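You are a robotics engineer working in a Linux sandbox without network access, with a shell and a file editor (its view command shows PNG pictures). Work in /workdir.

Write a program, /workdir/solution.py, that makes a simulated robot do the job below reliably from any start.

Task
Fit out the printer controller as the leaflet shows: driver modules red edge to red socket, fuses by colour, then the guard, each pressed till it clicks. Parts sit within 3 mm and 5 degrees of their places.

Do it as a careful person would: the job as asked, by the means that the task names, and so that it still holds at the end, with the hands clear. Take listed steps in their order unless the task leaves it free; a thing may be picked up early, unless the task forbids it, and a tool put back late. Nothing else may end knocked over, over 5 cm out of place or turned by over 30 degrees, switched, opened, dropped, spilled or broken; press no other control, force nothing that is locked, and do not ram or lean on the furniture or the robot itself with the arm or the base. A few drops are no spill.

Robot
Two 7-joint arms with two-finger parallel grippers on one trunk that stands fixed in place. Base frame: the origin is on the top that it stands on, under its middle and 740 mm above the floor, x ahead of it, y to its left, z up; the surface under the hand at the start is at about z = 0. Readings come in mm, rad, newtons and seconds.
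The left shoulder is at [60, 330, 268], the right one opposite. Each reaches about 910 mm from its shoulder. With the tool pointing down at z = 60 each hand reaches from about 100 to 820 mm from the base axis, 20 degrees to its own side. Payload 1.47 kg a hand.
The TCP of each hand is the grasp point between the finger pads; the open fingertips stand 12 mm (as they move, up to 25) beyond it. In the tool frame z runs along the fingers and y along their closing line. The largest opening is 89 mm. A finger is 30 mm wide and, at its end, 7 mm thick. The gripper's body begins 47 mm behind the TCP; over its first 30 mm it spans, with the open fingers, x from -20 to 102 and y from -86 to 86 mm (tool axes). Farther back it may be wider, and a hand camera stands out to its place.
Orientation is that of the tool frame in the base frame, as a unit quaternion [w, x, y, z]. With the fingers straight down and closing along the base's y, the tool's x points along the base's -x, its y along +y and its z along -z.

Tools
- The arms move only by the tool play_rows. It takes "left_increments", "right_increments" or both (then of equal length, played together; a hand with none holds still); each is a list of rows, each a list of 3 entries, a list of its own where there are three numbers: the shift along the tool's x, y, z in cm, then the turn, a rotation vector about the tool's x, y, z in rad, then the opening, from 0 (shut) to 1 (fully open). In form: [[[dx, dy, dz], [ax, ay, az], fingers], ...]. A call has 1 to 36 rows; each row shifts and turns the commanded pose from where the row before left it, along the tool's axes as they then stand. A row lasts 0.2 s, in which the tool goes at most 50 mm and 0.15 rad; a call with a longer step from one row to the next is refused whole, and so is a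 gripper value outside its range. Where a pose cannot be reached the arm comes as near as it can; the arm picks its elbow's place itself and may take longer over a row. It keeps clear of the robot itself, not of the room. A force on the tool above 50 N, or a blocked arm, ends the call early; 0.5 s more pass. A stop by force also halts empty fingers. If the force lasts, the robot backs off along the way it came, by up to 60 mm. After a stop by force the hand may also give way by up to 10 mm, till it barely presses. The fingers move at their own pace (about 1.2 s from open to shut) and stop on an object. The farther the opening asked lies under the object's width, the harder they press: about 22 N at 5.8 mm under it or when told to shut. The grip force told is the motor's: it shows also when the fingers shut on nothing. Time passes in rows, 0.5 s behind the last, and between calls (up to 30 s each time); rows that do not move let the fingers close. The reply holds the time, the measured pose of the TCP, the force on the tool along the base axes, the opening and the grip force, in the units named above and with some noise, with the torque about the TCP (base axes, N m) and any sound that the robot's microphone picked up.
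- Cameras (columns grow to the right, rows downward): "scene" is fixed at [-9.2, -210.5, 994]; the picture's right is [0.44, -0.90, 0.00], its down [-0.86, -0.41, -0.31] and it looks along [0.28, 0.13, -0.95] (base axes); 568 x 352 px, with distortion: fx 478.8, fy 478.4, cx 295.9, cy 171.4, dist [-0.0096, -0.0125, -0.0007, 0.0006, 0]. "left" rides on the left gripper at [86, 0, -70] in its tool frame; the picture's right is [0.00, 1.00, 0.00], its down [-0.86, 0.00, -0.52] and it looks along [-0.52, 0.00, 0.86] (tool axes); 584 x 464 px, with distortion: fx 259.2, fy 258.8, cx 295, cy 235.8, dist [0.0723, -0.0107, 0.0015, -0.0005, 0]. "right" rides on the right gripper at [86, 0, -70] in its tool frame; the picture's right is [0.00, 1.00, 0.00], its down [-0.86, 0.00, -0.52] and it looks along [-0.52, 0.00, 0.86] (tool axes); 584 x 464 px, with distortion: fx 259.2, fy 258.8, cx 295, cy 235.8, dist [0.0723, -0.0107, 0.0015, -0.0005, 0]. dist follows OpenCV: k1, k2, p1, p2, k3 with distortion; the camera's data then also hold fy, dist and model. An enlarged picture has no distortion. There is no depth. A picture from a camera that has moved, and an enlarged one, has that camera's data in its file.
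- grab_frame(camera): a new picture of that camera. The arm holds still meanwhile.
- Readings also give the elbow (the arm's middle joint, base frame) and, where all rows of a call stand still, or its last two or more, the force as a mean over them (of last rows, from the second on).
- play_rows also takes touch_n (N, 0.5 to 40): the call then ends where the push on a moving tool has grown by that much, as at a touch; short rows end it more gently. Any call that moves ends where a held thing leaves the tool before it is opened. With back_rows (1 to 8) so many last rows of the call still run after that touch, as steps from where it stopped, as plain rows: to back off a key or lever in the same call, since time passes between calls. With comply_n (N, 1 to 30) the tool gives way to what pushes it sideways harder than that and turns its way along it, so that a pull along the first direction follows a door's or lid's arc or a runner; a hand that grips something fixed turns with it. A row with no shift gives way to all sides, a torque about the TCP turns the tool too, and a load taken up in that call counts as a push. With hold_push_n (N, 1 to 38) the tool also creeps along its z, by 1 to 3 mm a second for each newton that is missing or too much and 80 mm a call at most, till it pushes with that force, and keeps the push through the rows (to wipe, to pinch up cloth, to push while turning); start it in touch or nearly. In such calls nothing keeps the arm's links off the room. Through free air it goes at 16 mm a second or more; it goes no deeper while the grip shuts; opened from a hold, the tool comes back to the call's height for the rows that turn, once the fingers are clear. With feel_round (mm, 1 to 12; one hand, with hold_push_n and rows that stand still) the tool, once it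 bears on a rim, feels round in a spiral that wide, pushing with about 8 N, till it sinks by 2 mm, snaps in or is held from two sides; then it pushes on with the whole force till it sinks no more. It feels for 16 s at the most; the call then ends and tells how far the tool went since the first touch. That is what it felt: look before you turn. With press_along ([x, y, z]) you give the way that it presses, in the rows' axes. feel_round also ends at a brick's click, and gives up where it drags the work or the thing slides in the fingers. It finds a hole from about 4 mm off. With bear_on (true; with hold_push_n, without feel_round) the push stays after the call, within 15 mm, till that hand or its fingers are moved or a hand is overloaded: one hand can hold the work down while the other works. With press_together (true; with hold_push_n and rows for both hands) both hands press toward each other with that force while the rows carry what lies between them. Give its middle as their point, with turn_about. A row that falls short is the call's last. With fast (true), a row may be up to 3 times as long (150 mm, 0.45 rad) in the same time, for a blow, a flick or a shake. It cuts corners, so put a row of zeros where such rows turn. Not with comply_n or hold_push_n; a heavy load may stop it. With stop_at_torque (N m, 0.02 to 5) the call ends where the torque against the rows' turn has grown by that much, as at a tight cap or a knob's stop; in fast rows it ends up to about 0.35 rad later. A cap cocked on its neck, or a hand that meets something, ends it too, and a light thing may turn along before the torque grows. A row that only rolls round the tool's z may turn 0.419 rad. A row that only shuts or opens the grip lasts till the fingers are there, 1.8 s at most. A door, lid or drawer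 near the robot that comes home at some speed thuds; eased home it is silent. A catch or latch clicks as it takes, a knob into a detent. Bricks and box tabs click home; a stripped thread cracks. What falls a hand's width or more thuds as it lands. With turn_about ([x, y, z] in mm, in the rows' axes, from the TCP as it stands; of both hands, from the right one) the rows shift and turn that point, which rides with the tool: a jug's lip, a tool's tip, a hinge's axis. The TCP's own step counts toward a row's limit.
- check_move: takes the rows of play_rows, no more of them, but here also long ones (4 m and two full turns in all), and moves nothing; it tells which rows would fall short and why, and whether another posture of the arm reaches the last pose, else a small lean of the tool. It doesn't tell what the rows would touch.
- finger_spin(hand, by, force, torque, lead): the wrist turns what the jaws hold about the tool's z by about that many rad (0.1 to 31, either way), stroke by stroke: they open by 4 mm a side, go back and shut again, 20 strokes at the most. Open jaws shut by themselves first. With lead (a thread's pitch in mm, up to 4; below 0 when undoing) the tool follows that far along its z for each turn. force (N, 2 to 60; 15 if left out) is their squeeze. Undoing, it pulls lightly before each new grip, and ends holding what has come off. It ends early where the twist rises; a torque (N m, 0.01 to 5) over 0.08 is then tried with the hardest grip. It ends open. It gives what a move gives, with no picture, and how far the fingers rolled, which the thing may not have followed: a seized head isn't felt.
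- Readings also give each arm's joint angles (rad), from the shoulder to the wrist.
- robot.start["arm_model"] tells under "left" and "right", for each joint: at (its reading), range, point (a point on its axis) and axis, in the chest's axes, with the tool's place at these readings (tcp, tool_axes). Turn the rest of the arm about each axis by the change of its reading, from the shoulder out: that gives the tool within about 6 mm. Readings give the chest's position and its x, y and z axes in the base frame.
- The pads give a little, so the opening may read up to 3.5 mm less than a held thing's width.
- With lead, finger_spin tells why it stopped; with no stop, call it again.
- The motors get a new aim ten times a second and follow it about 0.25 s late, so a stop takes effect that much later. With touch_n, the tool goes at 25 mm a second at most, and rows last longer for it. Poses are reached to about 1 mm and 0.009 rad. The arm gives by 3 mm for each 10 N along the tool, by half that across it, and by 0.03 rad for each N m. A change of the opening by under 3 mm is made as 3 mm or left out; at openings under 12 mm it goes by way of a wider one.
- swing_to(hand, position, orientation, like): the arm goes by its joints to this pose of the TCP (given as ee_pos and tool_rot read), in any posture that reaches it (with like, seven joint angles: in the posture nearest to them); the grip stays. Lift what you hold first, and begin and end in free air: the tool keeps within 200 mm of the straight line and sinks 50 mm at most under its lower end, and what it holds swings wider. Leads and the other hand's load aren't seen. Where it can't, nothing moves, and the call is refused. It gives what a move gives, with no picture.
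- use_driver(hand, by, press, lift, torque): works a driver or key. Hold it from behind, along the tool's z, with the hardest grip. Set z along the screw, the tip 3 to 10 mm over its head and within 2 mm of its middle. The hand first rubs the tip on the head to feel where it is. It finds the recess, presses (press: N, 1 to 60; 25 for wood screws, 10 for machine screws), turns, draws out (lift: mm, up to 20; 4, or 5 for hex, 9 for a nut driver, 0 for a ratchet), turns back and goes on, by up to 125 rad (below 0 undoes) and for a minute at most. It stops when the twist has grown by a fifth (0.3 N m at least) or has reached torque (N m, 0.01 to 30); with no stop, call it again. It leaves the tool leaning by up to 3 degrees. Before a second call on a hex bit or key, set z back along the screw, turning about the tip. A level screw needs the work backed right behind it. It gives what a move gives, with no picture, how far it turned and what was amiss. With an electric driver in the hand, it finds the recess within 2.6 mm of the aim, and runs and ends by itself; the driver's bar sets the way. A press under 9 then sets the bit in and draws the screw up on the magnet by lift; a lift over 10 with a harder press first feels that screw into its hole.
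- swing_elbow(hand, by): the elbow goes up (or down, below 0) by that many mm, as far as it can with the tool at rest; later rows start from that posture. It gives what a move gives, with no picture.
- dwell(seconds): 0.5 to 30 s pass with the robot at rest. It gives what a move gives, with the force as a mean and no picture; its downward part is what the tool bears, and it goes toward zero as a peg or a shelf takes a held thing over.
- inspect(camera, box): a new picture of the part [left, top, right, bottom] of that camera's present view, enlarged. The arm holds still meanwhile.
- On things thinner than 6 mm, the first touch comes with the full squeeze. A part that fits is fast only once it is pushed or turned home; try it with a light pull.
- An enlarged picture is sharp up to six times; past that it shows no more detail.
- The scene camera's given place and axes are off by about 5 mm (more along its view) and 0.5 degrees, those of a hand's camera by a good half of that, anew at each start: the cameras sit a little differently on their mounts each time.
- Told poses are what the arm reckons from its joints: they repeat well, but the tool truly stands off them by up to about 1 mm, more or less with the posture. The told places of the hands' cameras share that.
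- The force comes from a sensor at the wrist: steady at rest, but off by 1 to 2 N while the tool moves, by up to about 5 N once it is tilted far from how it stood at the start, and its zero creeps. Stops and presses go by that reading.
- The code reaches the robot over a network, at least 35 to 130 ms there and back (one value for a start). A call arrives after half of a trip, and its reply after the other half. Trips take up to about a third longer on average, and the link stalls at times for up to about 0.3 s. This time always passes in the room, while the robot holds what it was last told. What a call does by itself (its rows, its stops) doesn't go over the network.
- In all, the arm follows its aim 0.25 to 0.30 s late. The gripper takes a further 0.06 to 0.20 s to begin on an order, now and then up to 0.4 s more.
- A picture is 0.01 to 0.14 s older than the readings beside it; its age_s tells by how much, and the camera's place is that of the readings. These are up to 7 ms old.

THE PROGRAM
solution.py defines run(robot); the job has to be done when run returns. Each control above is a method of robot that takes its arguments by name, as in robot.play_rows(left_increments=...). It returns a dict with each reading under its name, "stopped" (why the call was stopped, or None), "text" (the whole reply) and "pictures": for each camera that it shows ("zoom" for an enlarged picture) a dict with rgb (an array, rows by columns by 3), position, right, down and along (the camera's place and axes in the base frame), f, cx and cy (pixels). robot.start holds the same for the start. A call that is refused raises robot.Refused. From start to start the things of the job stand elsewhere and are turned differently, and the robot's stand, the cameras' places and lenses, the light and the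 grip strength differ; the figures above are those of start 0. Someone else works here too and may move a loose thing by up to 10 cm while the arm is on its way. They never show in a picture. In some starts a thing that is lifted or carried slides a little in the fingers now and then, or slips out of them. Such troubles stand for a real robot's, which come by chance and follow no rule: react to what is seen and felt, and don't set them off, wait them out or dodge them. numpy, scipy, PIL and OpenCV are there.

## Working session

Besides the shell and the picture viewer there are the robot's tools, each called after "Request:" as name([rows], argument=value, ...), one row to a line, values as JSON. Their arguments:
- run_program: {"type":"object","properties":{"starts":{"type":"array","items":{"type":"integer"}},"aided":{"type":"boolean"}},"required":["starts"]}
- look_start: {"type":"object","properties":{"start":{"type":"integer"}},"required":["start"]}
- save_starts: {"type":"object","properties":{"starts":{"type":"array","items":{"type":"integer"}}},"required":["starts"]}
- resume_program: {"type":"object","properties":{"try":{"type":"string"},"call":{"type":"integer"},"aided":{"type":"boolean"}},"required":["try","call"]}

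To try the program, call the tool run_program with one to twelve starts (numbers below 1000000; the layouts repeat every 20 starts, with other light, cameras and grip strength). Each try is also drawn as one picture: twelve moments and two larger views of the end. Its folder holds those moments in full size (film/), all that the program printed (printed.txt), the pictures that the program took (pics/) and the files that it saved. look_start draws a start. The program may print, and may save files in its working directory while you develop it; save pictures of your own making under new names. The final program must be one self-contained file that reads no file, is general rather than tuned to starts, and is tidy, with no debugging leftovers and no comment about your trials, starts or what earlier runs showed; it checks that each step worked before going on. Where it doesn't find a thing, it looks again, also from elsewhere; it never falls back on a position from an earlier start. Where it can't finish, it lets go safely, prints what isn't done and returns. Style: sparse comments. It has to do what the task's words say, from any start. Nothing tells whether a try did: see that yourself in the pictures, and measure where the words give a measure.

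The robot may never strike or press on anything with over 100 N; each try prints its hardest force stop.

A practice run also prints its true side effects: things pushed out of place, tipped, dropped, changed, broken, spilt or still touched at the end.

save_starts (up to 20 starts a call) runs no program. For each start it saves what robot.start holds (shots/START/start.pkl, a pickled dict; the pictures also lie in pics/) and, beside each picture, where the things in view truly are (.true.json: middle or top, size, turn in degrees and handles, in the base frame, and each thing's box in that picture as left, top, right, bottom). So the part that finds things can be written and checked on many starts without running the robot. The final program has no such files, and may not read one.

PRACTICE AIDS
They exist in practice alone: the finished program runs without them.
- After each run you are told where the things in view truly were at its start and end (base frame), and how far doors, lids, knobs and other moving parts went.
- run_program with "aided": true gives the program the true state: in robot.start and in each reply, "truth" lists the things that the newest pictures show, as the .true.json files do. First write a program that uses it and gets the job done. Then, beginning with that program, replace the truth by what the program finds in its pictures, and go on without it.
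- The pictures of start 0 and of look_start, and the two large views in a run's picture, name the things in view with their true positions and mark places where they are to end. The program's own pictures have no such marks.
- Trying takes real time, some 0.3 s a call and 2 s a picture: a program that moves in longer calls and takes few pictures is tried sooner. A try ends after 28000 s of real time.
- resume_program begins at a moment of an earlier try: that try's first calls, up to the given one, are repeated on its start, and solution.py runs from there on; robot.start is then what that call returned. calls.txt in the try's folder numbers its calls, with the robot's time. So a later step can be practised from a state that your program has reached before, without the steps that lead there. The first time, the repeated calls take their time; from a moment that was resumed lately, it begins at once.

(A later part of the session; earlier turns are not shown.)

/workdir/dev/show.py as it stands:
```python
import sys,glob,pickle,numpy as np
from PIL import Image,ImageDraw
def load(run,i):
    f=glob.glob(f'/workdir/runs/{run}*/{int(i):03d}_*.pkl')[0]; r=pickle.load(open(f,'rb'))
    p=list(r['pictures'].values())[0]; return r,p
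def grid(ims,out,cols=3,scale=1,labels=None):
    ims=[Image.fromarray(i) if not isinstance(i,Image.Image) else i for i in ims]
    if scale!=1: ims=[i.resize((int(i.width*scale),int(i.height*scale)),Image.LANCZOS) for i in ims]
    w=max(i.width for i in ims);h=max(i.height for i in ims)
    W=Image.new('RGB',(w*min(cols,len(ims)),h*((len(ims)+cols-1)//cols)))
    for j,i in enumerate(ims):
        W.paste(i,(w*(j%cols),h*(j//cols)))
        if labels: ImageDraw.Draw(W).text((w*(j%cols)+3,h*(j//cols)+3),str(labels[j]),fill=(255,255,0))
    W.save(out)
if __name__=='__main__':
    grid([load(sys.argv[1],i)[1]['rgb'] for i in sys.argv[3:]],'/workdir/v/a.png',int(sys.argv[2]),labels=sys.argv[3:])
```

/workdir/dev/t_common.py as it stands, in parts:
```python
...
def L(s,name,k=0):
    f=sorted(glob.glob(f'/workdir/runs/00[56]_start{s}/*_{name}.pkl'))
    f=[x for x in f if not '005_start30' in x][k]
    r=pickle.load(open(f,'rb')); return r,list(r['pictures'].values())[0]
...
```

View /workdir/v/a.png

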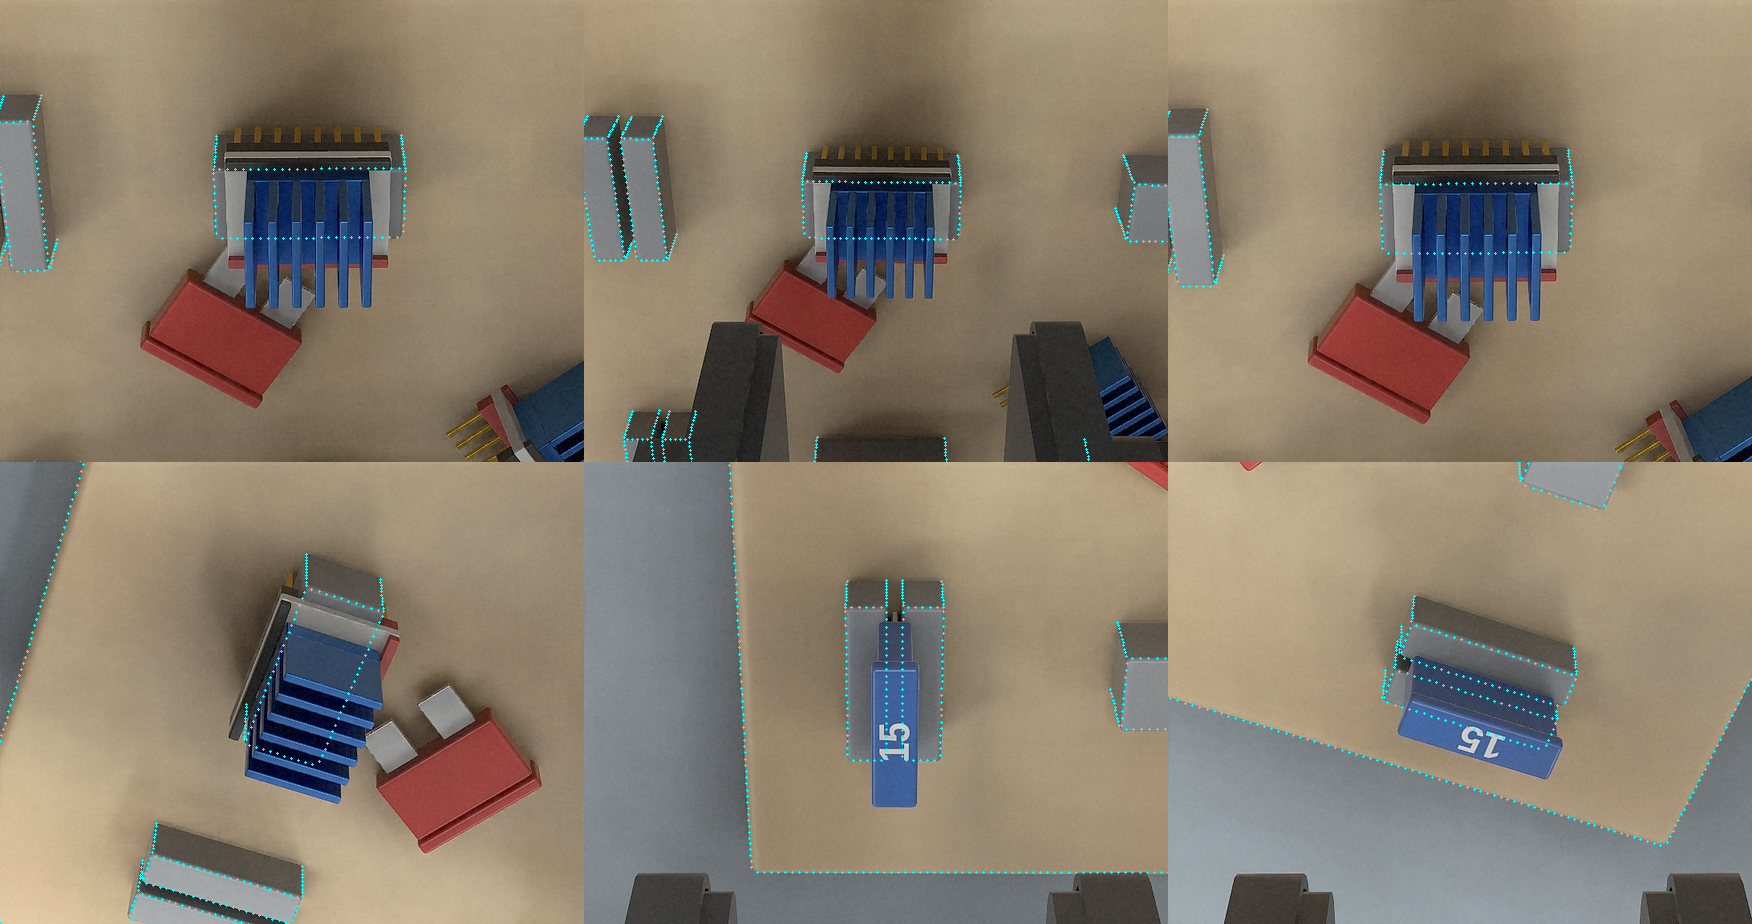

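View /workdir/v/b.png

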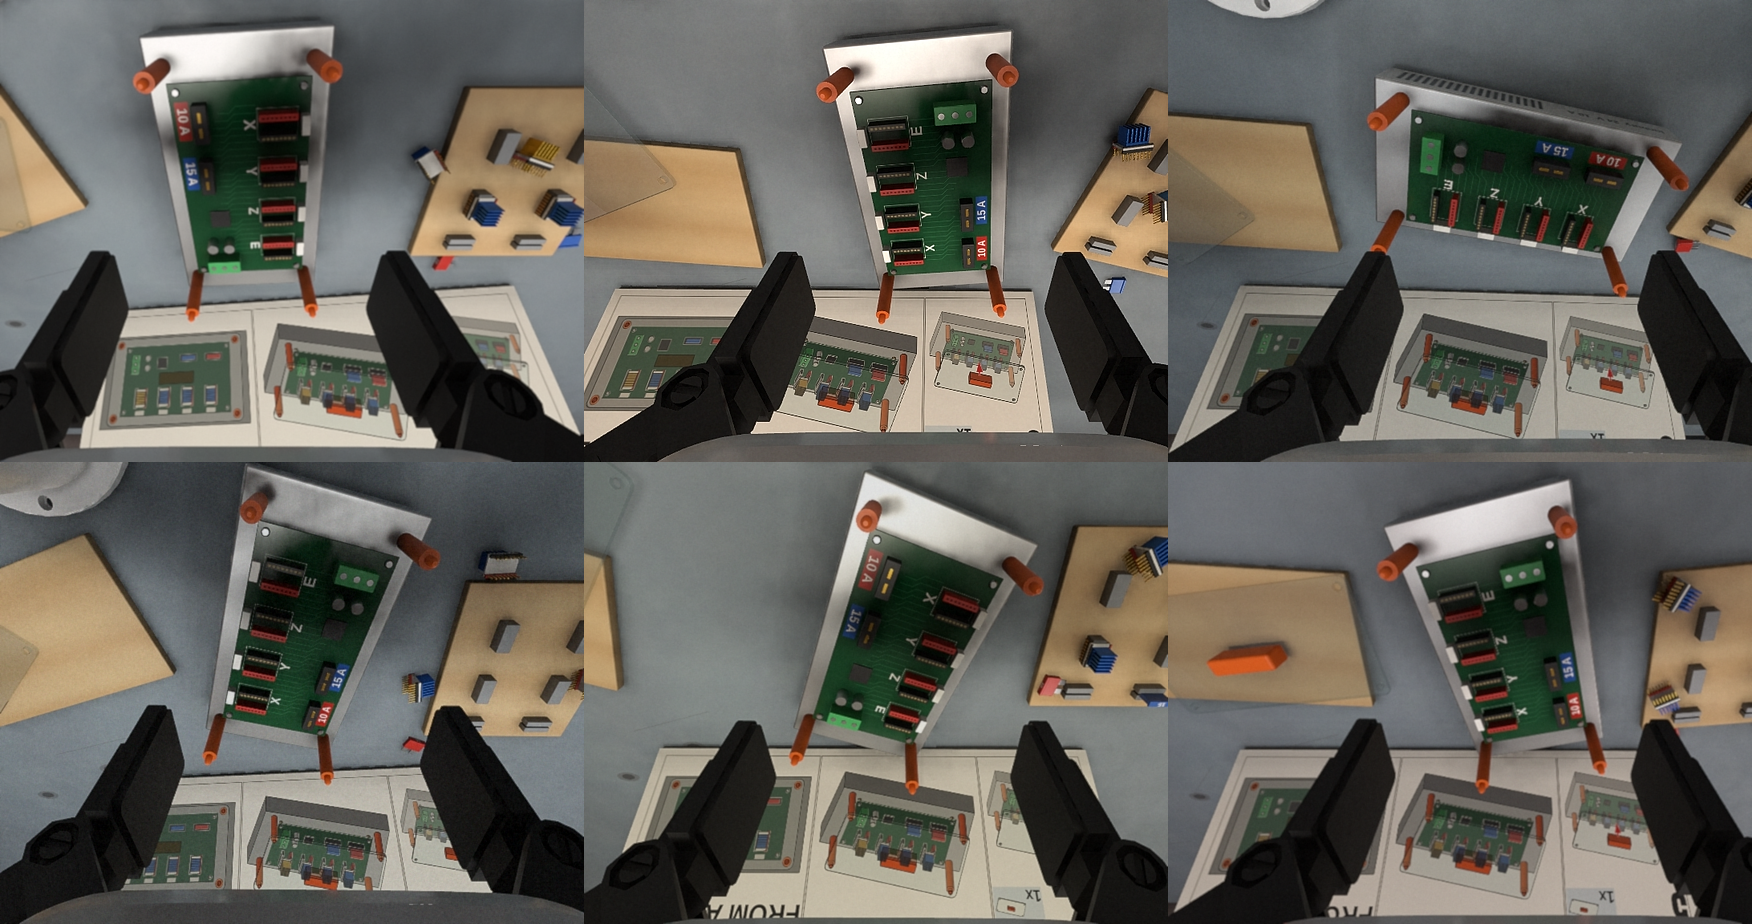

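```bash
cd /workdir/dev; cat > t1.py <<'E'
from t_common import *
ims=[]
for s in (24,31,38):
    for n,k in (('sur',0),('sur',1),('scene',0)):
        r,p=L(s,n,k); ims.append(p['rgb']); print(s,n,list(r['pictures']),r['left_ee_pos'],r['left_tool_rot'],r['right_ee_pos'],p['position'],p['f'])
mosaic(ims,'/workdir/v/b.png',3)
E
python3 t1.py
```

```text
24 sur ['zoom'] [269.9, 0.1, 319.9] [0.0, 0.0, 1.0, 0.0] [290.4, -400.0, 320.4] [182.    1.  390.1] 539.9
24 sur ['zoom'] [269.9, 0.1, 319.9] [0.0, 0.0, 1.0, 0.0] [290.4, -400.0, 320.4] [182.    1.  390.1] 540.3
24 scene ['zoom'] [269.9, 0.1, 319.9] [0.0, 0.0, 1.0, 0.0] [290.4, -400.0, 320.4] [ -57.  -442.2  957.5] 642.6
31 sur ['zoom'] [270.7, 0.0, 320.0] [0.0, 0.0, 1.0, 0.0] [290.4, -400.3, 320.4] [182.6  -0.4 390.4] 539.9
31 sur ['zoom'] [270.7, 0.0, 320.0] [0.0, 0.0, 1.0, 0.0] [290.4, -400.3, 320.4] [182.6  -0.4 390.4] 540.3
31 scene ['zoom'] [270.7, 0.0, 320.0] [0.0, 0.0, 1.0, 0.0] [290.4, -400.3, 320.4] [-90.  189.5 799.6] 612.0
38 sur ['zoom'] [270.0, 0.5, 320.8] [-0.002, 0.0, 1.0, -0.002] [290.1, -399.8, 321.5] [183.1  -0.9 391.3] 539.9
38 sur ['zoom'] [270.0, 0.5, 320.8] [-0.002, 0.0, 1.0, -0.002] [290.1, -399.8, 321.5] [183.1  -0.9 391.3] 540.3
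38 scene ['zoom'] [270.0, 0.5, 320.8] [-0.002, 0.0, 1.0, -0.002] [290.1, -399.8, 321.5] [-70.1 -50.8 990.1] 642.6
```

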